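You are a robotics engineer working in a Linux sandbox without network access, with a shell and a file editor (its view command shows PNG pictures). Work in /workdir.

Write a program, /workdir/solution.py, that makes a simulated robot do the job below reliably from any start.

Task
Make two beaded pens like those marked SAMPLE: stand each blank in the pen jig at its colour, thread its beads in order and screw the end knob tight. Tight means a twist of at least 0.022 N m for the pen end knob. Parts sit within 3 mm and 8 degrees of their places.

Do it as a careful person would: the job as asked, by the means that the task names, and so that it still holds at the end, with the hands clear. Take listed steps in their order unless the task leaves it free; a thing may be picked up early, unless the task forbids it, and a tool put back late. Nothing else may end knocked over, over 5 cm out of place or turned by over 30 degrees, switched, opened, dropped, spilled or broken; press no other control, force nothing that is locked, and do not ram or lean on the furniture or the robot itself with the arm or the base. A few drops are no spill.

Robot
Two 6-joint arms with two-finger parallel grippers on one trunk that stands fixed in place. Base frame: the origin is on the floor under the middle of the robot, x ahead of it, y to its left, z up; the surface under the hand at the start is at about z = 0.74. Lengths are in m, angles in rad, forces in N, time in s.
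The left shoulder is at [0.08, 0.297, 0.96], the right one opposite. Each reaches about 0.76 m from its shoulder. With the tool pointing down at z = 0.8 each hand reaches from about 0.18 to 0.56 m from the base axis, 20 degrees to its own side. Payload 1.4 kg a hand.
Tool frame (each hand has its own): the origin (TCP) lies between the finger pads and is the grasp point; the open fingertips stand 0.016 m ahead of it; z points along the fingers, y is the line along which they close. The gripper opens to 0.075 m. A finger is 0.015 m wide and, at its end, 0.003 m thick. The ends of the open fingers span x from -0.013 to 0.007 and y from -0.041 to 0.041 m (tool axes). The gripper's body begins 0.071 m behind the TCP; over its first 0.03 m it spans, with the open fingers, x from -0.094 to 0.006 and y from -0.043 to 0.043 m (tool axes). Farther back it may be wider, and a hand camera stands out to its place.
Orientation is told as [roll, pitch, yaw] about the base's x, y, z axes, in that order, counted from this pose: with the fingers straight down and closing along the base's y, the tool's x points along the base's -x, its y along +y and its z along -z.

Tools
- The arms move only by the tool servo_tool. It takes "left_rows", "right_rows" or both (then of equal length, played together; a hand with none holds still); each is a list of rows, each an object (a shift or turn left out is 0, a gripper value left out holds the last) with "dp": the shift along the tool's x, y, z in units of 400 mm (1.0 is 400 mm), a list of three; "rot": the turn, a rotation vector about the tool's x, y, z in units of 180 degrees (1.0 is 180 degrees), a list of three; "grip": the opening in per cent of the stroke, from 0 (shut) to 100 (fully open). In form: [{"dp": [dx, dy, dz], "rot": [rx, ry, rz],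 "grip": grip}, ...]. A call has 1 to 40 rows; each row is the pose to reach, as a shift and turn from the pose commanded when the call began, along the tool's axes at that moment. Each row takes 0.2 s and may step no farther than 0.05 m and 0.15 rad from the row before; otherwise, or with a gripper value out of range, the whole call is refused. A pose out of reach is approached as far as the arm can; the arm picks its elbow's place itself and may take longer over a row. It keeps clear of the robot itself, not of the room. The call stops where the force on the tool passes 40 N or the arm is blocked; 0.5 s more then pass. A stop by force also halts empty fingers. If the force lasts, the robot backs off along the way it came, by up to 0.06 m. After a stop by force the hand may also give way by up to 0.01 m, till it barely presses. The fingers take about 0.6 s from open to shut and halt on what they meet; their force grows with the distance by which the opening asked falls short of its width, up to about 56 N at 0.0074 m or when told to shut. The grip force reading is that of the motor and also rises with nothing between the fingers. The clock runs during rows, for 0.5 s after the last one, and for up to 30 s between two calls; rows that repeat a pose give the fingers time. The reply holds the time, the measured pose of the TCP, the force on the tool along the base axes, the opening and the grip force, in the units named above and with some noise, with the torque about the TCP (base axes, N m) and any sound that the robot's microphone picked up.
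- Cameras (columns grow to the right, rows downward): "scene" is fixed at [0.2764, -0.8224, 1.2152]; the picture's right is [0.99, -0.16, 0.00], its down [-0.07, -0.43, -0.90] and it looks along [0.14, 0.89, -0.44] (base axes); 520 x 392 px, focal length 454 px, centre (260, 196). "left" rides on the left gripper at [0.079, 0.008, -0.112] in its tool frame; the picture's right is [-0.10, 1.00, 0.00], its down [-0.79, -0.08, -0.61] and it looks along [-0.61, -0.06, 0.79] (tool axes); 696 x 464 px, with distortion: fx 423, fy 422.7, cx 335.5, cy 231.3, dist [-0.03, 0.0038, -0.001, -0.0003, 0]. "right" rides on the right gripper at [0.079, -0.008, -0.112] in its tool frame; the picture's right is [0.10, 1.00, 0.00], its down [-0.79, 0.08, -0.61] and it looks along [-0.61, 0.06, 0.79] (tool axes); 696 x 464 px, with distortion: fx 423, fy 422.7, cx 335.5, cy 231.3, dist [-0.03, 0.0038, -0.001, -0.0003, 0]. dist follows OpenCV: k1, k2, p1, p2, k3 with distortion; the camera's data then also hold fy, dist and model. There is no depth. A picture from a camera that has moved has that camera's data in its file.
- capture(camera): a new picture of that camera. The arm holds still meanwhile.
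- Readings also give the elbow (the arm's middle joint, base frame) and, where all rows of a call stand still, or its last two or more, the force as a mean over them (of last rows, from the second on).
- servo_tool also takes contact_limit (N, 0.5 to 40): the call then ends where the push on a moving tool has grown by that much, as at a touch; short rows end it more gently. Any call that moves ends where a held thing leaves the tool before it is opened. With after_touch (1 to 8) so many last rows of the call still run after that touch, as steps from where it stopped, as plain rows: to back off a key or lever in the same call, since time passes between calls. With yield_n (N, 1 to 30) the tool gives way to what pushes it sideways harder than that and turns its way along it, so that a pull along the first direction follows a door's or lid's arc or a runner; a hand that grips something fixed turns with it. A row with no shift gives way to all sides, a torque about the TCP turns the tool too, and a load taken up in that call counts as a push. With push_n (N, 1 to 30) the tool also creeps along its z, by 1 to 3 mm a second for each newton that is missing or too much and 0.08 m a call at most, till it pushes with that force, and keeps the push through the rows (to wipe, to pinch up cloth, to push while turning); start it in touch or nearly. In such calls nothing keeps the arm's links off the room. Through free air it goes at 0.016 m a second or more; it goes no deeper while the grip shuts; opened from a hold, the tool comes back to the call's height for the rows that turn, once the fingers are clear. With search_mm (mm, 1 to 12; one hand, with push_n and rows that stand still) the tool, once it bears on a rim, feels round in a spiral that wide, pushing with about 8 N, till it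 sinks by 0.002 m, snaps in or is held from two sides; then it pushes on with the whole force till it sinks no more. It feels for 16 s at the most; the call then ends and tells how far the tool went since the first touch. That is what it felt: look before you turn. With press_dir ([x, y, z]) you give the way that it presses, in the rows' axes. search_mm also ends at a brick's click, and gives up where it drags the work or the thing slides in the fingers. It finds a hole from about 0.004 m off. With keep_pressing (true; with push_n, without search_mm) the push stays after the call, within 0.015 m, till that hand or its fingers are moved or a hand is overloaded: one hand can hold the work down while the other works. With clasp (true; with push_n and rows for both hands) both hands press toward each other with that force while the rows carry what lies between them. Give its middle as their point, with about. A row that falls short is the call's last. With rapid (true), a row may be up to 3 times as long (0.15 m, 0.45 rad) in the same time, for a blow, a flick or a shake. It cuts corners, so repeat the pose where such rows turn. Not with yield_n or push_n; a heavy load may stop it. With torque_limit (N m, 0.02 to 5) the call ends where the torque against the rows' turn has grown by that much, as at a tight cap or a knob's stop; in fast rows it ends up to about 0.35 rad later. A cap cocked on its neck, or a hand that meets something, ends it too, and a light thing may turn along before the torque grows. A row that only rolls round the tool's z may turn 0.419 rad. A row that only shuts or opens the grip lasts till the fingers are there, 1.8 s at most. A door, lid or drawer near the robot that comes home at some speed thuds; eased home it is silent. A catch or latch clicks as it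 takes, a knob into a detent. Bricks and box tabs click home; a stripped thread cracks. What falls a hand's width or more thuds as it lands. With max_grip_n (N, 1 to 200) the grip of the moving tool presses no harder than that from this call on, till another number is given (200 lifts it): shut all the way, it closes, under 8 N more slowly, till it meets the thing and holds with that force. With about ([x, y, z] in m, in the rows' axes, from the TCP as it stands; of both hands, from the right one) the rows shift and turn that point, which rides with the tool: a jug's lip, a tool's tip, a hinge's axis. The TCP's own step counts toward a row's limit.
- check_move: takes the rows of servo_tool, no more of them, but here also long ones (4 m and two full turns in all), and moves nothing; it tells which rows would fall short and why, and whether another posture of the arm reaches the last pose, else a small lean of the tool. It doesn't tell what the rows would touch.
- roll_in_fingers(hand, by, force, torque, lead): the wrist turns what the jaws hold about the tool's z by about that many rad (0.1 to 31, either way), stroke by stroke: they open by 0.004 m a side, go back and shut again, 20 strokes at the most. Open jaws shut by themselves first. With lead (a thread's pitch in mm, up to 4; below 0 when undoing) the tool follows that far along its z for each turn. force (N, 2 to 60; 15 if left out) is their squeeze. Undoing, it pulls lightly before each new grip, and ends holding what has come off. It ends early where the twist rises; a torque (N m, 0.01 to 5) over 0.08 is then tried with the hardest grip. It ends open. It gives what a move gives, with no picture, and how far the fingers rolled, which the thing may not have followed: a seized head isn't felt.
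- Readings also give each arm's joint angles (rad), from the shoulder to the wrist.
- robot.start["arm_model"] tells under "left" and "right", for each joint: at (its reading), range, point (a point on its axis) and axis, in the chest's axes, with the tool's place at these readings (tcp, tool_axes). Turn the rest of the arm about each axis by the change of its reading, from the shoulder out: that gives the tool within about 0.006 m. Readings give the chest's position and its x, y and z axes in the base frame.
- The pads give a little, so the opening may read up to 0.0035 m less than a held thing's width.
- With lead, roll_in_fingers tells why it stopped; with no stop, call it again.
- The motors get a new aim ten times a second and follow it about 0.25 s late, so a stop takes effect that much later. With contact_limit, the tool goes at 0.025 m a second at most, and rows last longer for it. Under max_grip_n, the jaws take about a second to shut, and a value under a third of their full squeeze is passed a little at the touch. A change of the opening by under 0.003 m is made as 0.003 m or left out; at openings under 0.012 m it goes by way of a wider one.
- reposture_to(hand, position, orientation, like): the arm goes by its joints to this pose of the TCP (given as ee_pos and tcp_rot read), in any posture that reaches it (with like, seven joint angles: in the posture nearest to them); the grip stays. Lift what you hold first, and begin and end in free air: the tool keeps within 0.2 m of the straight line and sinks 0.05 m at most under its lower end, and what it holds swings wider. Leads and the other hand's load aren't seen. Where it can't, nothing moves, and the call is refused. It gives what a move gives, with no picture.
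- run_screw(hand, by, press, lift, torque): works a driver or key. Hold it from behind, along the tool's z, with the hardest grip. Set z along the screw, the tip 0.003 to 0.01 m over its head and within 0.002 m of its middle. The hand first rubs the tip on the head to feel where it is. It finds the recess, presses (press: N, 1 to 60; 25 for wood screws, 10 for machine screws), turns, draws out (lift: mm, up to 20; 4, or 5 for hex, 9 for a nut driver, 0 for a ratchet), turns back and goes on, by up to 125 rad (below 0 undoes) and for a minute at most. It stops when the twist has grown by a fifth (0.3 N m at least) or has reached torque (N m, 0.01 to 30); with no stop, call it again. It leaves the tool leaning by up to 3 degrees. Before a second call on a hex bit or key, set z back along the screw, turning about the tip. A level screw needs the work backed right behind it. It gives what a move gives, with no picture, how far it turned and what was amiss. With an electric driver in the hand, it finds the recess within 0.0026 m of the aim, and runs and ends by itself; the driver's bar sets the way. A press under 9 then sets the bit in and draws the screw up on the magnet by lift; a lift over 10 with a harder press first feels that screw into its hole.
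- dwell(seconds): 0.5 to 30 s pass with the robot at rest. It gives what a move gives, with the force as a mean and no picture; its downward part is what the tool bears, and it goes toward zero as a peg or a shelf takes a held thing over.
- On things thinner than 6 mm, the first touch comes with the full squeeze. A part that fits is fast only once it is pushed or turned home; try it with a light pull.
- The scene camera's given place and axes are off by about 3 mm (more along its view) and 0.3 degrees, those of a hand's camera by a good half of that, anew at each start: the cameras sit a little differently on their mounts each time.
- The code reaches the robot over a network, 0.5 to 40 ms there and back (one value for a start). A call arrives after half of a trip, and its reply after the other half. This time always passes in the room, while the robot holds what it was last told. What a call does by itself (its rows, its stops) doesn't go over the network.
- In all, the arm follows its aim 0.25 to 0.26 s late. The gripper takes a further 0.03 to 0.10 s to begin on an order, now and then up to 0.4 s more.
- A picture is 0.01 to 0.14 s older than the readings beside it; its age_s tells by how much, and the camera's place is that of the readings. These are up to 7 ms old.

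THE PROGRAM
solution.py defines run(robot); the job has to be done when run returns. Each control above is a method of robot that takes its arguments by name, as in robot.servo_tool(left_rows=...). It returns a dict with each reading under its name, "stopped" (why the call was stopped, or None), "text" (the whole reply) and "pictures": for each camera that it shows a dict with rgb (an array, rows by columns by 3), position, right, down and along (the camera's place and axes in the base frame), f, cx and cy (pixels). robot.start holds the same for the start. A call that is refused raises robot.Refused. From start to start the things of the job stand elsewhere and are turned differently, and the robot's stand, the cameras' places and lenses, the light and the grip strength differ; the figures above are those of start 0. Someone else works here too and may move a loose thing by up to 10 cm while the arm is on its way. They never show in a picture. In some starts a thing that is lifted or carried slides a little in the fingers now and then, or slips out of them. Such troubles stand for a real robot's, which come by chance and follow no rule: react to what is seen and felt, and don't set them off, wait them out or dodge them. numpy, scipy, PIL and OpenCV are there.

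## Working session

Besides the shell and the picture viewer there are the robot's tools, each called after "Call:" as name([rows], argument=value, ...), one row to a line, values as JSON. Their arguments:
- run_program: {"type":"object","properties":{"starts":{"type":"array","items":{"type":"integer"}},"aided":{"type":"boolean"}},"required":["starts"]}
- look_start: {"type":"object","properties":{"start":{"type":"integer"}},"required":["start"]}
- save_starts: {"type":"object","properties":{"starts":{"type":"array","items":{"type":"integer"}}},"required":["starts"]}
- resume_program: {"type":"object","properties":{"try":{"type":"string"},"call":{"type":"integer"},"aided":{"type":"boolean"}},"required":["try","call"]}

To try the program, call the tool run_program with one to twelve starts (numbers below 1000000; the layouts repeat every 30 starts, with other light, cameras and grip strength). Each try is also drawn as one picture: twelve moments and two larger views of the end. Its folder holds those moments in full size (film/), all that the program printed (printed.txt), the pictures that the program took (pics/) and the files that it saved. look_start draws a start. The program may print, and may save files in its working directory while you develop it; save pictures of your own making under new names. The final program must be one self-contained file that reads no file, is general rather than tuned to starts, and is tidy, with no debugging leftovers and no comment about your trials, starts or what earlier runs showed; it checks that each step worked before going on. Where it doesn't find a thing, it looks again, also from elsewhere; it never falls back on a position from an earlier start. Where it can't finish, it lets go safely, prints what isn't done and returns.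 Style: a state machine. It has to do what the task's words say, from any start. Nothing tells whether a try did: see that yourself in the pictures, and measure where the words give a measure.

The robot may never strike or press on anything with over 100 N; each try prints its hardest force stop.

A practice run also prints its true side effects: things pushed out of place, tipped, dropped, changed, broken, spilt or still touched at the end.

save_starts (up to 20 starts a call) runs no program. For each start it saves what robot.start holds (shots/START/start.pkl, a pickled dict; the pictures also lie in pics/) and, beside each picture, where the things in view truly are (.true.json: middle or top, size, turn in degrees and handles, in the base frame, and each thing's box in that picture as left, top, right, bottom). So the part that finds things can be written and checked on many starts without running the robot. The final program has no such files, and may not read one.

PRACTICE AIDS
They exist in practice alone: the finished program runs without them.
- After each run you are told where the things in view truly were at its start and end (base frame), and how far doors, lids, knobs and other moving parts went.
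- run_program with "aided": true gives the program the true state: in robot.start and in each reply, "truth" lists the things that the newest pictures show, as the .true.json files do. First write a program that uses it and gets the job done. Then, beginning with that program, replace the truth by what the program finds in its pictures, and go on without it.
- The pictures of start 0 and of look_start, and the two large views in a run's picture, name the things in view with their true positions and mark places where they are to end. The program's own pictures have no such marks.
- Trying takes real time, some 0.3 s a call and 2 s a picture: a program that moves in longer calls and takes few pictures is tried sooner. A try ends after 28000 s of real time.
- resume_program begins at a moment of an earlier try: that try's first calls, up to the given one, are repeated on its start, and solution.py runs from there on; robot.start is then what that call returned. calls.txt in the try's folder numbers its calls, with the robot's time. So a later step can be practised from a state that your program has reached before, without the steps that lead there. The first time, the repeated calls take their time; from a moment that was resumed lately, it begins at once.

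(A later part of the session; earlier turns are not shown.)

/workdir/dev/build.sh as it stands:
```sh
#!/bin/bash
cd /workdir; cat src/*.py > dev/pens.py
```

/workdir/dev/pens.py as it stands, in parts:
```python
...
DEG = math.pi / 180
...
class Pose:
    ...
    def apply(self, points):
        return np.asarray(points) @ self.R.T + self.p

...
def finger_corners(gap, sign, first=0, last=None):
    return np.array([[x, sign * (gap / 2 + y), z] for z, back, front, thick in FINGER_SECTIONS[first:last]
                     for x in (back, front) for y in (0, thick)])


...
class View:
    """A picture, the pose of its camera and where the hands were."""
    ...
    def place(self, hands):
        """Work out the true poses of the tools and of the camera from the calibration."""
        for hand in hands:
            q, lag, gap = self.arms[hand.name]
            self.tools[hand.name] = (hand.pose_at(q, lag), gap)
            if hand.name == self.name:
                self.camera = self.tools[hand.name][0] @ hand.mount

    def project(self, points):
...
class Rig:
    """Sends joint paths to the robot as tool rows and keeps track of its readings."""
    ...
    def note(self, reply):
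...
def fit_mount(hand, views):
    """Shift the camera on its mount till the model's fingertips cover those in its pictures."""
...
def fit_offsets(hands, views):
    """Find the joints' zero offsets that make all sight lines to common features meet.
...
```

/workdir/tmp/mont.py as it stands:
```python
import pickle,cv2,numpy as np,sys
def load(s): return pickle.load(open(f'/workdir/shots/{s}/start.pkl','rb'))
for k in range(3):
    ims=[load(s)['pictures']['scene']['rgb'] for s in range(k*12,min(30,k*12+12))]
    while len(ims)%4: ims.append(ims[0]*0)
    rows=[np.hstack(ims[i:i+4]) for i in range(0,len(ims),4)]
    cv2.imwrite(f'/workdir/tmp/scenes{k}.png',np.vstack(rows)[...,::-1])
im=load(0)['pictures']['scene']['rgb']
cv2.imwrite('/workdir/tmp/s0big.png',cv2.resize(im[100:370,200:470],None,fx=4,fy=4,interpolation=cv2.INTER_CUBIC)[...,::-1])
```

```bash
cd /workdir; cat src/00_head.py src/10_geom.py src/20_arm.py
```

```text
"""Make two beaded pens: stand the blanks in the jig, thread the beads, screw the knobs on.

The arms calibrate themselves from their own pictures, find every part by fitting
its shape to what the cameras show, and line parts up with the rod while one hand
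holds the part and the other hand's camera watches from the side.
"""
import itertools
import math
from dataclasses import dataclass, field

import cv2
import numpy as np
from scipy import ndimage
from scipy.spatial.transform import Rotation

MM = 1e-3
DEG = math.pi / 180
UP = np.array([0.0, 0.0, 1.0])
TABLE = 0.74


class Setback(Exception):
    """A step did not work out and has to be tried again or given up."""


# ---------------------------------------------------------------- geometry

def rot_x(a):
    c, s = math.cos(a), math.sin(a)
    return np.array([[1, 0, 0], [0, c, -s], [0, s, c]])


def rot_y(a):
    c, s = math.cos(a), math.sin(a)
    return np.array([[c, 0, s], [0, 1, 0], [-s, 0, c]])


def rot_z(a):
    c, s = math.cos(a), math.sin(a)
    return np.array([[c, -s, 0], [s, c, 0], [0, 0, 1]])


def rot_exp(vector):
    return cv2.Rodrigues(np.asarray(vector, float))[0]


def rot_log(matrix):
    return Rotation.from_matrix(matrix).as_rotvec()


def norm(v):
    return np.linalg.norm(v, axis=-1)


def unit(v):
    v = np.asarray(v, float)
    return v / np.maximum(norm(v), 1e-12)[..., None]


def angle_between(a, b):
    return math.acos(np.clip(unit(a) @ unit(b), -1, 1))


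def swing(a, b):
    """The smallest rotation that takes direction a to direction b."""
    axis = np.cross(a, b)
    if norm(axis) < 1e-9:
        axis = np.cross(a, [0.3, 0.5, 0.8])
    return rot_exp(unit(axis) * angle_between(a, b))


def wrap(a):
    return (a + math.pi) % (2 * math.pi) - math.pi


def level(v):
    return np.array([v[0], v[1], 0.0])


def heading(v):
    return math.atan2(v[1], v[0])


def intersect(origins, directions):
    """The point nearest to a bundle of rays."""
    d = unit(directions)
    across = np.eye(3) - d[:, :, None] * d[:, None, :]
    return np.linalg.solve(across.sum(0) + 1e-9 * np.eye(3), np.einsum('nij,nj->i', across, origins))


@dataclass
class Pose:
    p: np.ndarray
    R: np.ndarray

    def __matmul__(self, other):
        return Pose(self.p + self.R @ other.p, self.R @ other.R)

    def inverse(self):
        return Pose(-self.R.T @ self.p, self.R.T)

    def apply(self, points):
        return np.asarray(points) @ self.R.T + self.p

    def local(self, points):
        return (np.asarray(points) - self.p) @ self.R

    def shifted(self, shift):
        return Pose(self.p + shift, self.R)

    def turned(self, R, about):
        return Pose(about + R @ (self.p - about), R @ self.R)

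    def toward(self, other, t):
        return Pose(self.p + t * (other.p - self.p), self.R @ rot_exp(t * rot_log(self.R.T @ other.R)))


FINGERS_DOWN = np.diag([-1.0, 1.0, -1.0])


def attitude(yaw, pitch, roll=0.0):
    """Tool axes for fingers that point down, raised by pitch toward the heading yaw."""
    return rot_z(yaw) @ rot_y(-pitch) @ rot_x(roll) @ FINGERS_DOWN


# ---------------------------------------------------------------- arm model

JOINT_LOW = np.array([-2.583, -1.536, 0.26, -1.536, 0.035, -2.059])
JOINT_HIGH = np.array([3.019, 2.059, 3.054, 1.536, 3.107, 2.059])
UPPER_ARM = 0.264
FOREARM = np.array([-0.06, 0.0, 0.245])
WRIST_LINK = 0.074
WRIST_TO_TCP = np.array([0.044, 0.0, 0.1663])
JOINT_SAG = np.array([0.0, 0.04, 0.04, 0.45, 0.55, 0.0]) * DEG      # per N m of gravity load
JOINT_PLAY = np.array([0.11, 0.0, 0.0, 0.09, 0.09, 0.0]) * DEG
CAMERA_TURN = {'left': [-0.49604, -0.54753, 1.60175], 'right': [-0.53352, -0.48400, 1.41570]}
FULL_GAP = 0.075
FINGER_TIP = 0.0157
# Sections through a finger in tool axes: z, x of the back edge, x of the front edge, thickness.
FINGER_SECTIONS = np.array([[FINGER_TIP, -0.004, 0.006, 0.003], [-0.011, -0.028, 0.007, 0.0085],
                            [-0.035, -0.050, 0.007, 0.022], [-0.052, -0.094, 0.007, 0.035],
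                            [-0.062, -0.094, 0.007, 0.035]])


def finger_corners(gap, sign, first=0, last=None):
    return np.array([[x, sign * (gap / 2 + y), z] for z, back, front, thick in FINGER_SECTIONS[first:last]
                     for x in (back, front) for y in (0, thick)])


def finger_spheres():
    """Spheres (x, y from the pad, z, radius) that cover the outline of one finger."""
    spheres = []
    for z in (FINGER_TIP - MM, 0.012, 0.008, 0.003, -0.003, -0.011, -0.019, -0.027, -0.035, -0.044, -0.052, -0.06):
        back, front, thick = (np.interp(-z, -FINGER_SECTIONS[:, 0], FINGER_SECTIONS[:, i]) for i in (1, 2, 3))
        for x in np.linspace(back + MM, front - MM, 3 if z > 0 else 6):
            spheres += [(x, y, z, MM) for y in (MM, thick - MM)]
    return np.array(spheres)


FINGER_SPHERES = finger_spheres()
BODY_SPHERES = np.array([(x, y, -0.075, 0.016) for x in (-0.08, -0.055, -0.03, -0.005) for y in (-0.035, 0, 0.035)]
                        + [(-0.044, 0, z, 0.032) for z in (-0.11, -0.14, -0.17)]
                        + [(x, 0, -0.12, 0.01) for x in (0.0, 0.02, 0.04, 0.06)])


class Hand:
    """One arm: its kinematics, its calibration and what it was last told and last read."""

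    def __init__(self, name, chest):
        self.name = name
        self.side = 1 if name == 'left' else -1
        self.base = np.array([0.06, 0.3 * self.side, 0.0]) + chest
        self.tool_at_zero = np.array([[1.0, 0, 0], [0, 0, -self.side], [0, self.side, 0]])
        self.mount = Pose(np.array([0.079, 0.0078 * self.side, -0.1124]), rot_exp(CAMERA_TURN[name]))
        self.offsets = np.zeros(6)
        self.lag = 0.0          # the side of its play on which the first joint rests
        self.told = None        # commanded joint angles
        self.read = None        # joint angles that the motors report
        self.gap = FULL_GAP
        self.load = None        # the thing in the fingers and its pose in tool axes

    def chain(self, q):
        """The tool pose, and a point on and the direction of each joint's axis."""
        plane = rot_z(-self.side * q[0])
        link = plane @ rot_y(q[1] + q[2] + q[3])
        shoulder = self.base + 0.02 * plane[:, 0]
        elbow = shoulder + plane @ rot_y(q[1])[:, 2] * UPPER_ARM
        knuckle = elbow + plane @ rot_y(q[1] + q[2]) @ FOREARM
        wrist = knuckle + link[:, 2] * WRIST_LINK
        flange = link @ rot_x(-self.side * q[4])
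        R = flange @ rot_y(q[5]) @ self.tool_at_zero
        points = np.array([self.base, shoulder, elbow, knuckle, wrist, wrist])
        axes = np.array([-self.side * UP, *[plane[:, 1]] * 3, -self.side * link[:, 0], flange[:, 1]])
        return Pose(wrist + R @ WRIST_TO_TCP, R), points, axes

    def solve(self, pose):
        """Joint angles of the ideal arm for a tool pose; None out of reach."""
        wrist = pose.p - pose.R @ WRIST_TO_TCP - self.base
        azimuth = heading(wrist)
        R = rot_z(-azimuth) @ pose.R
        yaw = math.acos(min(1.0, max(-1.0, -self.side * R[1, 2])))
        pitch = (math.atan2(R[0, 2], R[2, 2]) + 1) % (2 * math.pi) - 1
        out = math.hypot(wrist[0], wrist[1]) - 0.02 - WRIST_LINK * math.sin(pitch)
        high = wrist[2] - WRIST_LINK * math.cos(pitch)
        forearm = math.hypot(FOREARM[0], FOREARM[2])
        cosine = (out ** 2 + high ** 2 - UPPER_ARM ** 2 - forearm ** 2) / (2 * UPPER_ARM * forearm)
        if abs(cosine) > 1:
            return None
        bend = math.acos(cosine)
        shoulder = math.atan2(out, high) - math.atan2(forearm * math.sin(bend), UPPER_ARM + forearm * cosine)
        elbow = bend - math.atan2(FOREARM[0], FOREARM[2])
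        rest = (rot_y(pitch) @ rot_x(-self.side * yaw)).T @ R @ self.tool_at_zero.T
        return np.array([-self.side * azimuth, shoulder, elbow, pitch - shoulder - elbow, yaw,
                         math.atan2(rest[0, 2], rest[0, 0])])

    def error(self, q):
        """True minus read joint angles: the zero offsets and the give under gravity."""
        tool, points, axes = self.chain(q)
        masses = np.array([1.3, 1.0, 0.45, 1.1])
        centres = np.array([points[1:3].mean(0), points[2:4].mean(0), points[3:5].mean(0),
                            points[4] + 0.058 * tool.R[:, 2]])
        load = np.zeros(6)
        for j in range(1, 5):
            lever = masses[j - 1:] @ (centres[j - 1:] - points[j])
            load[j] = 9.81 * (axes[j, 1] * lever[0] - axes[j, 0] * lever[1])
        return self.offsets + JOINT_SAG * load + JOINT_PLAY * np.tanh(load / 0.05)

    def true_joints(self, q, lag=0.0):
        true = q + self.error(q)
        true[0] -= lag * JOINT_PLAY[0]
        return true

    def pose_at(self, q, lag=0.0):
        return self.chain(self.true_joints(q, lag))[0]

    @property
    def pose(self):
        return self.pose_at(self.read, self.lag)

    @property
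    def aim(self):
        return self.pose_at(self.told)

    def joints_for(self, pose, margin=0.03):
        """The joint angles to command so that the tool truly gets there; None out of reach."""
        q = self.solve(pose)
        if q is None:
            return None
        q = q - self.error(q)
        return q if self.freedom(q) > margin else None

    @staticmethod
    def freedom(q):
        return min((q - JOINT_LOW).min(), (JOINT_HIGH - q).min())

    def tool_spheres(self, gap):
        fingers = [(FINGER_SPHERES + [0, gap / 2, 0, 0]) * [1, sign, 1, 1] for sign in (-1, 1)]
        camera = np.r_[self.mount.apply([0, 0, -0.012]), 0.018]
        return np.vstack([*fingers, BODY_SPHERES, camera])

    def spheres(self, q, gap):
        """Spheres (x, y, z, radius) around fingers, gripper, camera and arm at commanded angles q."""
        tool, points, axes = self.chain(q + self.offsets)
        local = self.tool_spheres(gap)
        motor = -self.side * axes[4]
        links = [(*(points[4] + d * motor), 0.037) for d in (0.045, 0.07)]
        for a, b, count, radius in ((4, 3, 3, 0.04), (3, 2, 8, 0.045), (2, 1, 6, 0.05)):
            links += [(*point, radius) for point in np.linspace(points[a], points[b], count)[1:]]
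        return np.vstack([np.c_[tool.apply(local[:, :3]), local[:, 3]], links])
```

```bash
cd /workdir; cat src/30_rig.py src/40_calib.py
```

```text
# ---------------------------------------------------------------- pictures and motion

class View:
    """A picture, the pose of its camera and where the hands were."""

    def __init__(self, picture, name, hands):
        self.name = name
        self.rgb = np.asarray(picture['rgb'])
        self.focal = np.array([picture['f'], picture.get('fy', picture['f'])])
        self.centre = np.array([picture['cx'], picture['cy']])
        self.dist = np.array(picture.get('dist', np.zeros(5)), float)
        axes = Rotation.from_matrix(np.array([picture[k] for k in ('right', 'down', 'along')]).T).as_matrix()
        self.camera = Pose(np.array(picture['position'], float), axes)
        self.arms = {h.name: (h.read.copy(), h.lag, h.gap) for h in hands}
        self.tools = {}
        self.place(hands)

    def place(self, hands):
        """Work out the true poses of the tools and of the camera from the calibration."""
        for hand in hands:
            q, lag, gap = self.arms[hand.name]
            self.tools[hand.name] = (hand.pose_at(q, lag), gap)
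            if hand.name == self.name:
                self.camera = self.tools[hand.name][0] @ hand.mount

    def project(self, points):
        local = self.camera.local(points)
        xy = np.clip(local[..., :2] / np.maximum(local[..., 2:], 5 * MM), -2, 2)
        x, y = xy[..., 0], xy[..., 1]
        k1, k2, p1, p2, _ = self.dist
        r2 = x * x + y * y
        radial = 1 + k1 * r2 + k2 * r2 * r2
        bent = np.stack([x * radial + 2 * p1 * x * y + p2 * (r2 + 2 * x * x),
                         y * radial + p1 * (r2 + 2 * y * y) + 2 * p2 * x * y], -1)
        return bent * self.focal + self.centre

    def sight(self, pixels):
        """Unit directions of pixels in the camera's axes."""
        pixels = np.asarray(pixels, float)
        xy = cv2.undistortPoints(((pixels - self.centre) / self.focal).reshape(-1, 1, 2), np.eye(3), self.dist)
        xy = xy.reshape(pixels.shape)
        return unit(np.concatenate([xy, np.ones_like(xy[..., :1])], -1))

    def rays(self, pixels):
        return self.sight(pixels) @ self.camera.R.T

    def at_height(self, pixels, z):
        rays = self.rays(pixels)
        return self.camera.p + rays * ((z - self.camera.p[2]) / np.minimum(rays[..., 2:], -1e-3))

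    def scale(self, point):
        """Pixels per metre at a point."""
        return self.focal[0] / max(self.camera.local(point)[2], 0.01)

    def inside(self, pixels, border=0):
        size = np.array(self.rgb.shape[1::-1])
        return ((pixels >= border) & (pixels <= size - 1 - border)).all(-1)

    def cover(self, grow=0, hands=('left', 'right')):
        """A mask of what the grippers hide."""
        mask = np.zeros(self.rgb.shape[:2], np.uint8)
        for name in hands:
            tool, gap = self.tools[name]
            solids = [finger_corners(gap, sign, i, i + 2) for sign in (-1, 1) for i in range(len(FINGER_SECTIONS) - 1)]
            solids.append(np.array(list(itertools.product((-0.094, 0.009), (-0.05, 0.05), (-0.06, -0.09)))))
            if name != self.name:
                solids.append(np.array(list(itertools.product((-0.075, -0.013), (-0.03, 0.03), (-0.09, -0.24)))))
            for solid in solids:
                points = tool.apply(solid)
                if (self.camera.local(points)[:, 2] > 0.01).all():
                    hull = cv2.convexHull(self.project(points).astype(np.float32))
                    cv2.fillConvexPoly(mask, np.int32(np.round(hull * 16)), 1, shift=4)
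        if grow:
            mask = cv2.dilate(mask, cv2.getStructuringElement(cv2.MORPH_ELLIPSE, (2 * grow + 1,) * 2))
        return mask > 0


class Rig:
    """Sends joint paths to the robot as tool rows and keeps track of its readings."""

    def __init__(self, robot):
        self.robot = robot
        chest = np.array([0.0, 0.0, round(robot.start['chest position'][2], 2)])
        self.hands = [Hand('left', chest), Hand('right', chest)]
        self.left, self.right = self.hands
        self.note(robot.start)
        for hand in self.hands:
            hand.told = hand.read.copy()

    def other(self, hand):
        return self.right if hand is self.left else self.left

    def note(self, reply):
        self.reply = reply
        for hand in self.hands:
            R = Rotation.from_euler('xyz', reply[f'{hand.name}_tcp_rot']).as_matrix() @ FINGERS_DOWN
            pose = Pose(np.array(reply[f'{hand.name}_ee_pos'], float), R)
            q = np.array(reply[f'{hand.name}_joint angles'], float)[[0, 1, 3, 4, 5, 6]]
            tool, points, axes = hand.chain(q)
            jacobian = np.vstack([np.cross(axes, tool.p - points).T / 0.15, axes.T / 0.7, np.eye(6)])
            q += np.linalg.lstsq(jacobian, np.r_[(pose.p - tool.p) / 0.15, rot_log(R @ tool.R.T) / 0.7, np.zeros(6)],
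                                 rcond=None)[0]
            if hand.read is not None:
                hand.lag = float(np.clip(hand.lag + (q[0] - hand.read[0]) / JOINT_PLAY[0], -1, 1))
            hand.read = q
            hand.gap = reply[f'{hand.name}_finger_gap']

    def look(self, name):
        return View(self.robot.capture(camera=name)['pictures'][name], name, self.hands)

    def send(self, paths, gaps=None, **options):
        """Play joint paths of equal length, one row a waypoint. Returns why the robot stopped, if it did."""
        length = len(next(iter(paths.values())))
        for first in range(0, length, 40):
            rows = {}
            for hand, path in paths.items():
                origin = hand.chain(hand.told)[0].inverse()
                steps = [origin @ hand.chain(q)[0] for q in path[first:first + 40]]
                grip = {'grip': float(np.clip(100 * gaps[hand] / FULL_GAP, 0, 100))} if gaps and hand in gaps else {}
                rows[f'{hand.name}_rows'] = [{'dp': (s.p / 0.4).tolist(), 'rot': (rot_log(s.R) / math.pi).tolist(), **grip}
                                             for s in steps]
            self.note(self.robot.servo_tool(**rows, **options))
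            stopped = self.reply['stopped']
            for hand, path in paths.items():
                hand.told = hand.read.copy() if stopped else path[first:first + 40][-1].copy()
            if stopped:
                return stopped
        return None

    @staticmethod
    def sweep(hand, start, end, step=0.035):
        """Waypoints on the straight joint path, each within a row's reach of the one before."""
        count = 1
        while True:
            path = list(np.linspace(start, end, count + 1))
            tools = [hand.chain(q)[0] for q in path]
            excess = max(max(norm(b.p - a.p) / step, norm(rot_log(a.R.T @ b.R)) / 0.135)
                         for a, b in zip(tools, tools[1:]))
            if excess <= 1:
                return path[1:]
            count = max(count + 1, int(count * excess))

    def move_together(self, targets, gaps=None):
        paths = {hand: self.sweep(hand, hand.told, q) for hand, q in targets.items()}
        length = max(map(len, paths.values()))
        return self.send({hand: list(np.linspace(hand.told, q, length + 1)[1:]) for hand, q in targets.items()}, gaps)


# ---------------------------------------------------------------- self-calibration

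# Survey poses of the left hand, mirrored for the right: x, y, z, yaw, pitch, roll (degrees).
SURVEY = [(0.26, 0.36, 0.99, 0, -22, 0), (0.40, 0.40, 1.00, 15, -8, 0), (0.50, 0.36, 1.02, -10, 14, 8),
          (0.47, 0.24, 1.02, -65, 20, -8), (0.44, 0.15, 1.02, -15, 30, 12), (0.40, 0.14, 0.99, 15, 5, -14),
          (0.35, 0.14, 0.97, -35, -5, 0), (0.25, 0.13, 0.96, -20, -18, 0), (0.31, 0.14, 0.86, -30, 25, 10),
          (0.35, 0.20, 0.88, -75, 20, 0), (0.36, 0.15, 0.93, -15, 48, -10), (0.33, 0.24, 1.04, -45, 8, 0)]
OFFSET_SPREAD = np.array([2.5, 0.7, 0.7, 3.0, 1.5, 3.5]) * DEG


def sample(image, pixels):
    """Bilinear values of a float image at an array of pixel positions."""
    shape = pixels.shape[:-1]
    grid = pixels.reshape(-1, shape[-1], 2).astype(np.float32)
    parts = [cv2.remap(image, grid[i:i + 30000], None, cv2.INTER_LINEAR, borderMode=cv2.BORDER_REPLICATE)
             for i in range(0, len(grid), 30000)]
    return np.concatenate(parts).reshape(shape + image.shape[2:])


def fit_mount(hand, views):
    """Shift the camera on its mount till the model's fingertips cover those in its pictures."""
    grey = np.mean([np.log(v.rgb.mean(2) + 10) for v in views], 0).astype(np.float32)
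    grey = cv2.GaussianBlur(grey, (0, 0), 0.8)
    view = views[0]
    (_, back, front, thick), (z1, back1, front1, thick1) = FINGER_SECTIONS[:2]
    edges = [((back1, 0, z1), (back, 0, FINGER_TIP), 14), ((back, 0, FINGER_TIP), (front, 0, FINGER_TIP), 8),
             ((front, 0, FINGER_TIP), (front, thick, FINGER_TIP), 4),
             ((front, thick, FINGER_TIP), (front1, thick1, z1), 22)]
    tool, gap = view.tools[hand.name]
    points, normals = [], []
    for sign, (a, b, count) in itertools.product((-1, 1), edges):
        line = (np.linspace(a, b, count + 2)[1:-1] + [0, gap / 2, 0]) * [1, sign, 1]
        along = unit(np.diff(view.project(tool.apply(line[[0, -1]])), axis=0)[0])
        points.append(tool.apply(line))
        normals += [sign * np.array([along[1], -along[0]])] * count
    points, normals = np.vstack(points), np.array(normals)
    best = np.zeros(3)
    for step, reach in ((0.5 * MM, 10), (0.12 * MM, 5)):
        shifts = best + step * np.array(list(itertools.product(range(-reach, reach + 1), repeat=3)))
        pixels = view.project(points - (shifts @ tool.R.T)[:, None])
        contrast = sample(grey, pixels + normals) - sample(grey, pixels - normals)
        best = shifts[np.argmax(np.tanh(contrast / 0.6).mean(1) - 0.002 * (norm(shifts) / MM) ** 2 / 4)]
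    hand.mount = hand.mount.shifted(best)


def match_views(views):
    """Pairs of sight lines that show the same feature: first view, second view, and both directions."""
    sift = cv2.SIFT_create(700, contrastThreshold=0.02, enable_precise_upscale=True)
    features = []
    for view in views:
        free = np.uint8(~view.cover(10))
        points, codes = sift.detectAndCompute(cv2.cvtColor(view.rgb, cv2.COLOR_RGB2GRAY), free)
        keep = [i for i, point in enumerate(points) if point.size < 14]
        features.append((view.sight([points[i].pt for i in keep]), np.sqrt(codes[keep] / codes[keep].sum(1)[:, None]))
                        if len(keep) > 10 else None)
    pairs = []
    for i, j in itertools.combinations([k for k, f in enumerate(features) if f], 2):
        likeness = features[i][1] @ features[j][1].T
        best = likeness.argmax(1)
        second, first = np.sqrt(np.maximum(2 - 2 * np.partition(likeness, -2, axis=1)[:, -2:], 0)).T
        good = np.flatnonzero((first < 0.75 * second) & (first < 0.4) & (likeness.argmax(0)[best] == np.arange(len(best))))
        good = good[np.argsort(first[good])][:60]
        pairs += [(i, j, *features[i][0][k], *features[j][0][best[k]]) for k in good]
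    pairs = np.array(pairs).reshape(-1, 8)
    return pairs[:, 0].astype(int), pairs[:, 1].astype(int), pairs[:, 2:5], pairs[:, 5:]


def fit_offsets(hands, views):
    """Find the joints' zero offsets that make all sight lines to common features meet.

    Returns the share of the matches that the fit explains and their number."""
    i, j, sight_i, sight_j = match_views(views)
    owner = [[hand.name for hand in hands].index(view.name) for view in views]
    wobble = np.array([0.08, 0.04, 0.04, 0.06, 0.06, 0.08]) * DEG
    spread = np.r_[OFFSET_SPREAD, OFFSET_SPREAD, np.tile(wobble, len(views))]
    x = np.zeros(len(spread))
    for tolerance in np.r_[np.geomspace(0.08, 0.0015, 18), [0.0015] * 4]:
        places, axes, moves = [], [], np.zeros((len(views), 6, len(x)))
        for k, hand in enumerate(hands):
            hand.offsets = x[6 * k:6 * k + 6].copy()
        for n, (view, k) in enumerate(zip(views, owner)):
            own = slice(12 + 6 * n, 18 + 6 * n)
            tool, points, joints = hands[k].chain(hands[k].true_joints(*view.arms[view.name][:2]) + x[own])
            camera = tool @ hands[k].mount
            places.append(camera.p)
            axes.append(camera.R)
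            moves[n, :, own] = moves[n, :, 6 * k:6 * k + 6] = np.vstack([joints.T, np.cross(joints, camera.p - points).T])
        places, axes = np.array(places), np.array(axes)
        a, b = np.einsum('nij,nj->ni', axes[i], sight_i), np.einsum('nij,nj->ni', axes[j], sight_j)
        base = places[j] - places[i]
        normal = np.cross(a, b)
        range_a = (np.cross(base, b) * normal).sum(1) / (norm(normal) ** 2 + 1e-9)
        range_b = (np.cross(base, a) * normal).sum(1) / (norm(normal) ** 2 + 1e-9)
        size = np.hypot(norm(np.cross(base, a)), norm(np.cross(base, b))) + 1e-6
        miss = (base * normal).sum(1) / size
        sound = (np.minimum(range_a, range_b) > 0.06) & (places[i, 2] + range_a * a[:, 2] > TABLE - 0.02 - 3 * tolerance)
        weight = sound / (1 + (miss / tolerance) ** 2) / tolerance
        flat = miss[:, None] / size[:, None]
        by_base = normal - flat * (2 * base - a * (a * base).sum(1)[:, None] - b * (b * base).sum(1)[:, None])
        by_i = np.c_[np.cross(a, np.cross(b, base) + flat * base * (a * base).sum(1)[:, None]), -by_base]
        by_j = np.c_[np.cross(b, np.cross(base, a) + flat * base * (b * base).sum(1)[:, None]), by_base]
        rows = (np.einsum('nk,nkm->nm', by_i, moves[i]) + np.einsum('nk,nkm->nm', by_j, moves[j])) * (weight / size)[:, None]
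        x -= np.linalg.solve(0.3 * rows.T @ rows + np.diag(spread ** -2), 0.3 * rows.T @ (weight * miss) + x / spread ** 2)
    for view in views:
        view.place(hands)
    explained = sound & (abs(miss) < 0.003)
    return explained.mean(), explained.sum()
```

```bash
cd /workdir; cat solution.py; cat dev/base.py; cat dev/mont.py dev/crop.py; ls start0/pics; cat shots/0/pics/*scene.true.json | head -c 3000
```

```text
import sys,time,os,pickle
sys.path.insert(0,'/workdir/dev')
from base import *
np.set_printoptions(precision=2,suppress=True,linewidth=200)
def run(robot):
    A={h:Arm(robot,h) for h in SIDE};log=[];d=np.radians
    def snap(h,tag=''):
        c=robot.capture(camera=h)['pictures'][h]
        r=robot.dwell(seconds=.5)
        log.append(dict(h=h,r={k:v for k,v in r.items() if k not in('pictures','text')},pic=c,tag=tag))
    A['left'].go([.3,.35,1.02],ori(0,0));A['right'].go([.3,-.3,1.02],ori(0,0))
    def view(p,yaw,pitch):
        R=ori(d(yaw),d(pitch));print(margin('left',np.array(p),R));A['left'].go(p,R);snap('left')
    A['right'].go([.40,-.06,1.0],ori(d(0),0))
    view([.42,.10,1.08],-90,55)
    view([.42,.06,1.04],-90,55)
    A['right'].go([.40,-.06,1.0],ori(d(0),0),grip=0,hold=4)
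    snap('left');snap('right')
    view([.42,.14,1.08],-90,55)
    A['right'].go([.40,-.08,1.0],ori(d(85),0),grip=20)
    snap('left');snap('right')
    view([.40,.1,1.06],-90,55)
    A['right'].go([.40,-.08,1.0],ori(d(85),0),grip=100,hold=4)
    snap('left')
    view([.40,.17,1.08],-90,55)
    A['right'].go([.40,-.06,1.0],ori(d(-70),0),grip=20)
    snap('left')
    A['right'].go([.40,-.1,1.05],ori(d(60),d(75)),grip=20)
    snap('left')
    pickle.dump(log,open('log.pkl','wb'))
import numpy as np
from scipy.spatial.transform import Rotation as Ro
DOWN=np.diag([-1.,1.,-1.])
def rv(v): return Ro.from_rotvec(v).as_matrix()
def logR(R): return Ro.from_matrix(R).as_rotvec()
def Rz(a): return rv([0,0,a])
def Ry(a): return rv([0,a,0])
def Rx(a): return rv([a,0,0])
def ori(yaw,pitch,roll=0.): return Rz(yaw)@Ry(-pitch)@Rx(roll)@DOWN
SIDE={'left':1,'right':-1}
LO=np.array([-2.58309,-1.53589,0.03491,-1.53589,0.03491,-2.05949]);HI=np.array([3.01942,2.05949,3.05433,1.53589,3.10669,2.05949])
def chain(h):
    s=SIDE[h]
    P=np.array([[.06,.3*s,.9191],[.08,.3*s,.96],[.08,.3*s,1.224],[.02,.3*s,1.469],[.02,.3*s,1.543],[.02,.3*s,1.543]])
    A=np.array([[0,0,-s],[0,1,0],[0,1,0],[0,1,0],[-s,0,0],[0,1,0]],float)
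    return P,A,np.array([.064,.1337*s,1.543]),np.array([[1,0,0],[0,0,-s],[0,s,0]],float)
def fk(h,q,frames=False):
    P,A,t,R0=chain(h);R=np.eye(3);o=np.zeros(3);pts=[];ax=[]
    for i in range(6):
        pts.append(R@P[i]+o);ax.append(R@A[i])
        r=rv(A[i]*q[i]);o=R@(P[i]-r@P[i])+o;R=R@r
    if frames: return R@t+o,R@R0,np.array(pts),np.array(ax)
    return R@t+o,R@R0
def ik(h,p,R):
    s=SIDE[h];W=p-R@np.array([.044,0,.1663])-np.array([.06,.3*s,.96])
    az=np.arctan2(W[1],W[0]);Rl=Rz(-az)@R;z=Rl[:,2]
    q5=np.arccos(np.clip(-s*z[1],-1,1));phi=np.arctan2(z[0],z[2])
    if phi<-1: phi+=2*np.pi
    r=np.hypot(W[0],W[1])-.02-.074*np.sin(phi);hh=W[2]-.074*np.cos(phi)
    a,b=.264,np.hypot(.06,.245);d=np.hypot(r,hh)
    c=(d*d-a*a-b*b)/(2*a*b)
    if abs(c)>1: return None
    e=np.arccos(c);q2=np.arctan2(r,hh)-np.arctan2(b*np.sin(e),a+b*np.cos(e));q3=e+np.arctan2(.06,.245)
    M=(Ry(phi)@Rx(-s*q5)).T@Rl@chain(h)[3].T
    return np.array([-s*az,q2,q3,phi-q2-q3,q5,np.arctan2(M[0,2],M[0,0])])
def margin(h,p,R):
    q=ik(h,p,R)
    if q is None: return -1
    return min((q-LO).min(),(HI-q).min(),q[2]-0.245)
def pose(r,h): return np.array(r[h+'_ee_pos']),Ro.from_euler('xyz',r[h+'_tcp_rot']).as_matrix()@DOWN
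def joints(r,h): return np.array(r[h+'_joint angles'])[[0,1,3,4,5,6]]
class Arm:
    def __init__(s,robot,h):
        s.robot=robot;s.h=h;s.r=robot.start;s.p,s.R=pose(s.r,h)
    def rows(s,p,R,step=0.035,turn=0.12,grip=None,n=None,hold=0):
        dp=s.R.T@(p-s.p);dr=logR(s.R.T@R)
        n=n or max(1,int(np.ceil(max(np.linalg.norm(dp)/step,np.linalg.norm(dr)/turn))))
        rows=[{'dp':list(dp*k/n/.4),'rot':list(dr*k/n/np.pi)} for k in list(range(1,n+1))+[n]*hold]
        if grip is not None:
            for r in rows:r['grip']=grip
        return rows
    def go(s,p,R=None,step=0.035,turn=0.12,grip=None,n=None,hold=0,**kw):
        R=s.R if R is None else R;p=np.array(p,float)
        s.r=s.robot.servo_tool(**{s.h+'_rows':s.rows(p,R,step,turn,grip,n,hold)},**kw)
        s.p,s.R=p,R
        if s.r['stopped']: print('STOP',s.r['stopped'])
        return s.r
    def err(s):
        p,R=pose(s.r,s.h);return (p-s.p)*1000,np.degrees(logR(R@s.R.T))
def jpath(a,qs,**kw):
    rows=[]
    for q in qs:
        p,R=fk(a.h,q);rows.append({'dp':list(a.R.T@(p-a.p)/.4),'rot':list(logR(a.R.T@R)/np.pi)})
    a.r=a.robot.servo_tool(**{a.h+'_rows':rows},**kw);a.p,a.R=p,R
    if a.r['stopped']: print('STOP',a.r['stopped'])
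    return a.r
import sys,cv2,numpy as np
# mont.py out cols scale files...
out,cols,sc=sys.argv[1],int(sys.argv[2]),float(sys.argv[3]);ims=[]
for f in sys.argv[4:]:
    im=cv2.imread(f);im=cv2.resize(im,None,fx=sc,fy=sc,interpolation=cv2.INTER_CUBIC if sc>1 else cv2.INTER_AREA)
    cv2.putText(im,f.split('/')[-1][:-4],(4,16),0,.55,(0,255,255),1);ims.append(im)
H=max(i.shape[0] for i in ims);W=max(i.shape[1] for i in ims)
ims=[cv2.copyMakeBorder(i,0,H-i.shape[0],0,W-i.shape[1],0) for i in ims]
while len(ims)%cols: ims.append(ims[0]*0)
cv2.imwrite(out,np.vstack([np.hstack(ims[i:i+cols]) for i in range(0,len(ims),cols)]))
import sys,cv2,numpy as np
# crop.py out cols size scale file:x:y ...
out,cols,sz,sc=sys.argv[1],int(sys.argv[2]),int(sys.argv[3]),float(sys.argv[4]);ims=[]
for a in sys.argv[5:]:
    f,x,y=a.split(':');im=cv2.imread(f);im=cv2.getRectSubPix(im,(sz,sz),(int(x)-.5,int(y)-.5))
    im=cv2.resize(im,None,fx=sc,fy=sc,interpolation=cv2.INTER_CUBIC)
    cv2.putText(im,f.split('/')[-1][:-4],(4,16),0,.5,(0,255,255),1);ims.append(im)
while len(ims)%cols: ims.append(ims[0]*0)
cv2.imwrite(out,np.vstack([np.hstack(ims[i:i+cols]) for i in range(0,len(ims),cols)]))
000_left.json
000_left.png
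000_right.json
000_right.png
000_scene.json
000_scene.png
{"time_s": 0.0, "things": [{"name": "pink pen blank", "centre": [0.628, 0.148, 0.827], "size": [0.012, 0.012, 0.164], "yaw": -69.0, "tilt": 0, "foot_top_z": [0.745, 0.909], "box": [336, 121, 343, 173]}, {"name": "cream ball bead", "centre": [0.507, -0.273, 0.756], "size": [0.018, 0.018, 0.016], "yaw": -90.0, "tilt": 0, "foot_top_z": [0.748, 0.764], "box": [342, 289, 353, 300]}, {"name": "gold spacer bead", "centre": [0.331, -0.286, 0.744], "size": [0.016, 0.016, 0.008], "yaw": -99.0, "tilt": 0, "foot_top_z": [0.74, 0.748], "box": [233, 313, 243, 323]}, {"name": "red book bead", "centre": [0.427, 0.199, 0.759], "size": [0.018, 0.012, 0.022], "yaw": -85.0, "tilt": 0, "foot_top_z": [0.748, 0.77], "box": [251, 172, 257, 183]}, {"name": "gold spacer bead", "centre": [0.435, -0.091, 0.744], "size": [0.016, 0.016, 0.008], "yaw": 151.0, "tilt": 0, "foot_top_z": [0.74, 0.748], "box": [276, 241, 284, 248]}, {"name": "pink ball bead", "centre": [0.433, 0.034, 0.748], "size": [0.018, 0.018, 0.016], "yaw": 176.0, "tilt": 0, "foot_top_z": [0.74, 0.756], "box": [264, 208, 272, 217]}, {"name": "teal pen blank", "centre": [0.606, 0.204, 0.827], "size": [0.012, 0.012, 0.164], "yaw": -69.0, "tilt": 0, "foot_top_z": [0.745, 0.909], "box": [321, 115, 327, 165]}, {"name": "purple cube bead", "centre": [0.431, 0.153, 0.755], "size": [0.015, 0.015, 0.015], "yaw": -85.0, "tilt": 0, "foot_top_z": [0.748, 0.763], "box": [255, 182, 262, 191]}, {"name": "yellow daisy bead", "centre": [0.397, -0.357, 0.745], "size": [0.021, 0.021, 0.01], "yaw": 22.0, "tilt": 0, "foot_top_z": [0.74, 0.75], "box": [284, 339, 299, 354]}, {"name": "white barrel bead", "centre": [0.39, -0.192, 0.75], "size": [0.015, 0.015, 0.021], "yaw": 99.0, "tilt": 0, "foot_top_z":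 [0.74, 0.761], "box": [262, 268, 271, 281]}, {"name": "gold spacer bead", "centre": [0.447, -0.168, 0.752], "size": [0.016, 0.016, 0.008], "yaw": 131.0, "tilt": 0, "foot_top_z": [0.748, 0.756], "box": [291, 259, 300, 267]}, {"name": "green ball bead", "centre": [0.623, 0.038, 0.748], "size": [0.018, 0.018, 0.016], "yaw": 132.0, "tilt": 0, "foot_top_z": [0.74, 0.756], "box": [347, 201, 355, 209]}, {"name": "pen end knob", "centre": [0.423, 0.244, 0.756], "size": [0.014, 0.014, 0.016], "yaw": -85.0, "tilt": 0, "foot_top_z": [0.748, 0.763]}, {"name": "pen end knob", "centre": [0.383, 0.149, 0.756], "size": [0.014, 0.014, 0.016], "yaw": -85.0, "tilt": 0, "foot_top_z": [0.748, 0.763], "box": [236, 185, 242, 193]}, {"name": "blue ball bead", "centre": [0.375, 0.24, 0.756], "size": [0.018, 0.018, 0.016], "yaw": -85.0, "tilt": 0, "foot_top_z": [0.748, 0.764], "box": [228, 170, 235, 177]}, {"name": "bead board", "centre": [0.405, 0.174, 0.746], "size": [0.18, 0.095, 0.012], "yaw": -85.0, "tilt": 0, "foot_top_z": [0.74, 0.752], "box": [221, 171, 275, 208]}]}
```

View /workdir/start0/pics/000_scene.png

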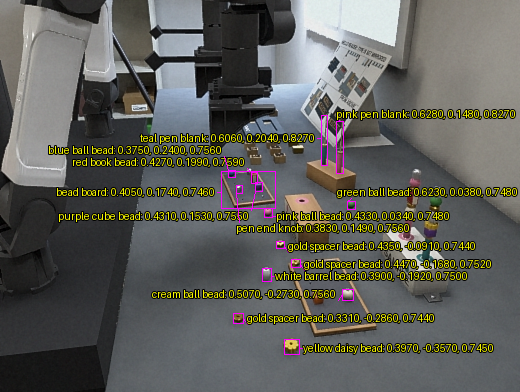

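View /workdir/start0/pics/000_right.png

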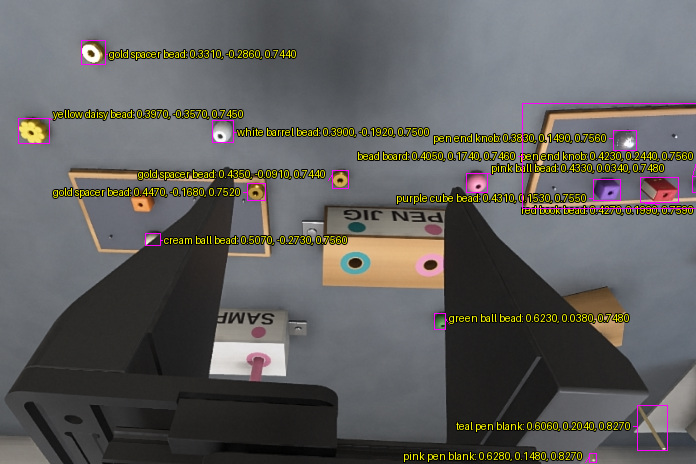

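```bash
cd /workdir; cat tmp/t8.py; cat > tmp/c1.py <<'E'
import sys,pickle,time;sys.path.insert(0,'/workdir/dev')
from pens import *
np.set_printoptions(precision=2,suppress=True,linewidth=200)
class Fake:
    def __init__(s,r): s.start=r
for st in (0,1,8):
    log=pickle.load(open(f'runs/005_start{st}/log.pkl','rb'))
    rig=Rig(Fake(log[0]['r']));views=[]
    for e in log:
        rig.note(e['r']);views.append(View(e['pic'],e['h'],rig.hands))
    print(st,len(views),[e['tag'] for e in log][:3])
    t=time.time()
    for h in rig.hands:
        p0=h.mount.p.copy();fit_mount(h,[v for v in views if v.name==h.name]);print(h.name,(h.mount.p-p0)*1000)
    for v in views:v.place(rig.hands)
    print(time.time()-t)
    print(fit_offsets(rig.hands,views),time.time()-t)
    for h in rig.hands:print(h.offsets/DEG)
    ims=[]
    for h in rig.hands:
        v=[v for v in views if v.name==h.name][1];im=cv2.resize(v.rgb,None,fx=4,fy=4,interpolation=cv2.INTER_CUBIC)
        tool,gap=v.tools[h.name]
        for s in(-1,1):
            c=finger_corners(gap,s,0,2);px=(v.project(tool.apply(c))+.5)*4-.5
            cv2.polylines(im,[np.int32(cv2.convexHull(px.astype(np.float32))*16)],True,(255,0,0),1,cv2.LINE_AA,4)
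            x,y=px[:4].mean(0).astype(int);ims.append(im[y-60:y+200,x-130:x+130].copy())
    cv2.imwrite(f'tmp/m{st}.png',np.hstack(ims)[...,::-1])
E
dev/build.sh; python tmp/c1.py; python dev/mont.py tmp/a.png 1 1 tmp/m0.png tmp/m1.png tmp/m8.png
```

```text
import sys,pickle;sys.path.insert(0,'/workdir/dev')
from pens import *
np.set_printoptions(precision=2,suppress=True,linewidth=200)
H=[Hand(n,np.array([0,0,.96])) for n in('left','right')]
for row in SURVEY:
    h=H[0];P=Pose(np.array(row[:3]),attitude(*np.radians(row[3:])));q=h.solve(P)
    if q is None: print(row,None);continue
    S=h.spheres(q,.075);print(row,np.degrees(q),round(h.freedom(q),2),'ymin %.3f zmin %.3f'%((S[:,1]-S[:,3]).min(),(S[:,2]-S[:,3]).min()),abs(h.chain(q)[0].p-P.p).max()<1e-9)Traceback (most recent call last):
  File "/workdir/tmp/c1.py", line 8, in <module>
    rig=Rig(Fake(log[0]['r']));views=[]
                 ~~~~~~^^^^^
KeyError: 'r'
[ WARN:0@0.007] global loadsave.cpp:275 findDecoder imread_('tmp/m0.png'): can't open/read file: check file path/integrity
Traceback (most recent call last):
  File "/workdir/dev/mont.py", line 5, in <module>
    im=cv2.imread(f);im=cv2.resize(im,None,fx=sc,fy=sc,interpolation=cv2.INTER_CUBIC if sc>1 else cv2.INTER_AREA)
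                        ~~~~~~~~~~^^^^^^^^^^^^^^^^^^^^^^^^^^^^^^^^^^^^^^^^^^^^^^^^^^^^^^^^^^^^^^^^^^^^^^^^^^^^^^^
cv2.error: OpenCV(4.12.0) /io/opencv/modules/imgproc/src/resize.cpp:4208: error: (-215:Assertion failed) !ssize.empty() in function 'resize'
```

View /workdir/tmp/a.png

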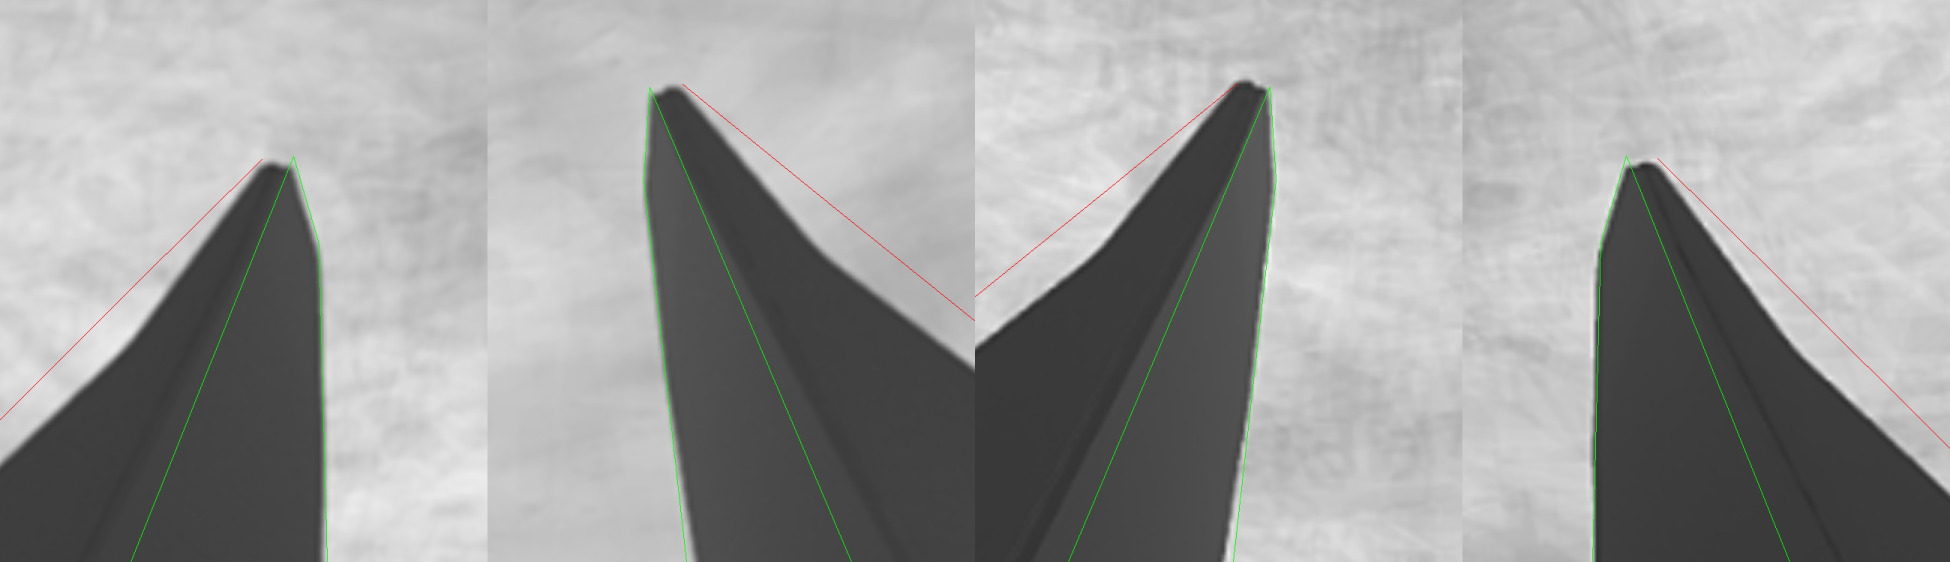

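```bash
cd /workdir; python - <<'E'
import pickle
log=pickle.load(open('runs/005_start0/log.pkl','rb'))
for e in log[:3]: print({k:(type(v).__name__) for k,v in e.items()})
print(len(log),[(e.get('h'),e.get('tag')) for e in log])
E
```

```text
{'h': 'str', 'pic': 'dict'}
{'h': 'str', 'r': 'dict', 'pic': 'dict', 'cmd': 'tuple', 'tag': 'str'}
{'h': 'str', 'r': 'dict', 'pic': 'dict', 'cmd': 'tuple', 'tag': 'str'}
121 [('scene', None), ('left', ''), ('left', ''), ('left', ''), ('left', ''), ('left', ''), ('left', ''), ('left', ''), ('left', ''), ('left', ''), ('left', 'rep'), ('left', 'rep'), ('left', 'rep'), ('left', 'rep'), ('left', 'rep'), ('left', 'rep'), ('left', ''), ('left', ''), ('left', ''), ('left', ''), ('left', ''), ('left', ''), ('left', ''), ('left', ''), ('left', ''), ('left', 'rep'), ('left', 'rep'), ('left', 'rep'), ('left', 'rep'), ('left', 'rep'), ('left', 'rep'), ('left', ''), ('left', ''), ('left', ''), ('left', ''), ('left', ''), ('left', ''), ('left', ''), ('left', ''), ('left', ''), ('left', 'rep'), ('left', 'rep'), ('left', 'rep'), ('left', 'rep'), ('left', 'rep'), ('left', 'rep'), ('left', ''), ('left', ''), ('left', ''), ('left', ''), ('left', ''), ('left', ''), ('left', ''), ('left', ''), ('left', ''), ('left', 'rep'), ('left', 'rep'), ('left', 'rep'), ('left', 'rep'), ('left', 'rep'), ('left', 'rep'), ('right', ''), ('right', ''), ('right', ''), ('right', ''), ('right', ''), ('right', ''), ('right', ''), ('right', ''), ('right', ''), ('right', 'rep'), ('right', 'rep'), ('right', 'rep'), ('right', 'rep'), ('right', 'rep'), ('right', 'rep'), ('right', ''), ('right', ''), ('right', ''), ('right', ''), ('right', ''), ('right', ''), ('right', ''), ('right', ''), ('right', ''), ('right', 'rep'), ('right', 'rep'), ('right', 'rep'), ('right', 'rep'), ('right',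 'rep'), ('right', 'rep'), ('right', ''), ('right', ''), ('right', ''), ('right', ''), ('right', ''), ('right', ''), ('right', ''), ('right', ''), ('right', ''), ('right', 'rep'), ('right', 'rep'), ('right', 'rep'), ('right', 'rep'), ('right', 'rep'), ('right', 'rep'), ('right', ''), ('right', ''), ('right', ''), ('right', ''), ('right', ''), ('right', ''), ('right', ''), ('right', ''), ('right', ''), ('right', 'rep'), ('right', 'rep'), ('right', 'rep'), ('right', 'rep'), ('right', 'rep'), ('right', 'rep')]
```

```bash
cd /workdir; sed -i "s|log=pickle.load(open(f'runs/005_start{st}/log.pkl','rb'))|log=[e for e in pickle.load(open(f'runs/005_start{st}/log.pkl','rb'))[1:] if e['tag']==''][::3]|" tmp/c1.py; python tmp/c1.py; python dev/mont.py tmp/a.png 1 1 tmp/m0.png tmp/m1.png tmp/m8.png
```

```text
0 24 ['', '', '']
left [-0.5   1.38  2.62]
right [ 0.62 -2.26  3.6 ]
0.4558985233306885
(np.float64(0.6467303188614664), np.int64(3590)) 3.146979570388794
[ 0.1   0.73 -0.5   1.11  1.09 -1.95]
[-0.22  0.77 -0.13  0.07 -1.25  3.  ]
1 24 ['', '', '']
left [0.12 0.12 1.64]
right [ 2.62 -0.38  0.48]
0.4366922378540039
(np.float64(0.5232558139534884), np.int64(2565)) 2.9844348430633545
[-1.64  0.72 -0.4   2.94  1.39 -5.58]
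[ 1.95  0.12 -0.39 -2.33 -0.92  2.22]
8 24 ['', '', '']
left [ 1.26 -0.88 -1.  ]
right [ 1.38 -0.24 -1.  ]
0.46922755241394043
(np.float64(0.6475533520155206), np.int64(3004)) 4.078089714050293
[ 3.08  0.28 -0.56 -3.51  0.5   1.67]
[-2.39  0.62  0.18  2.55  1.27 -1.8 ]
```

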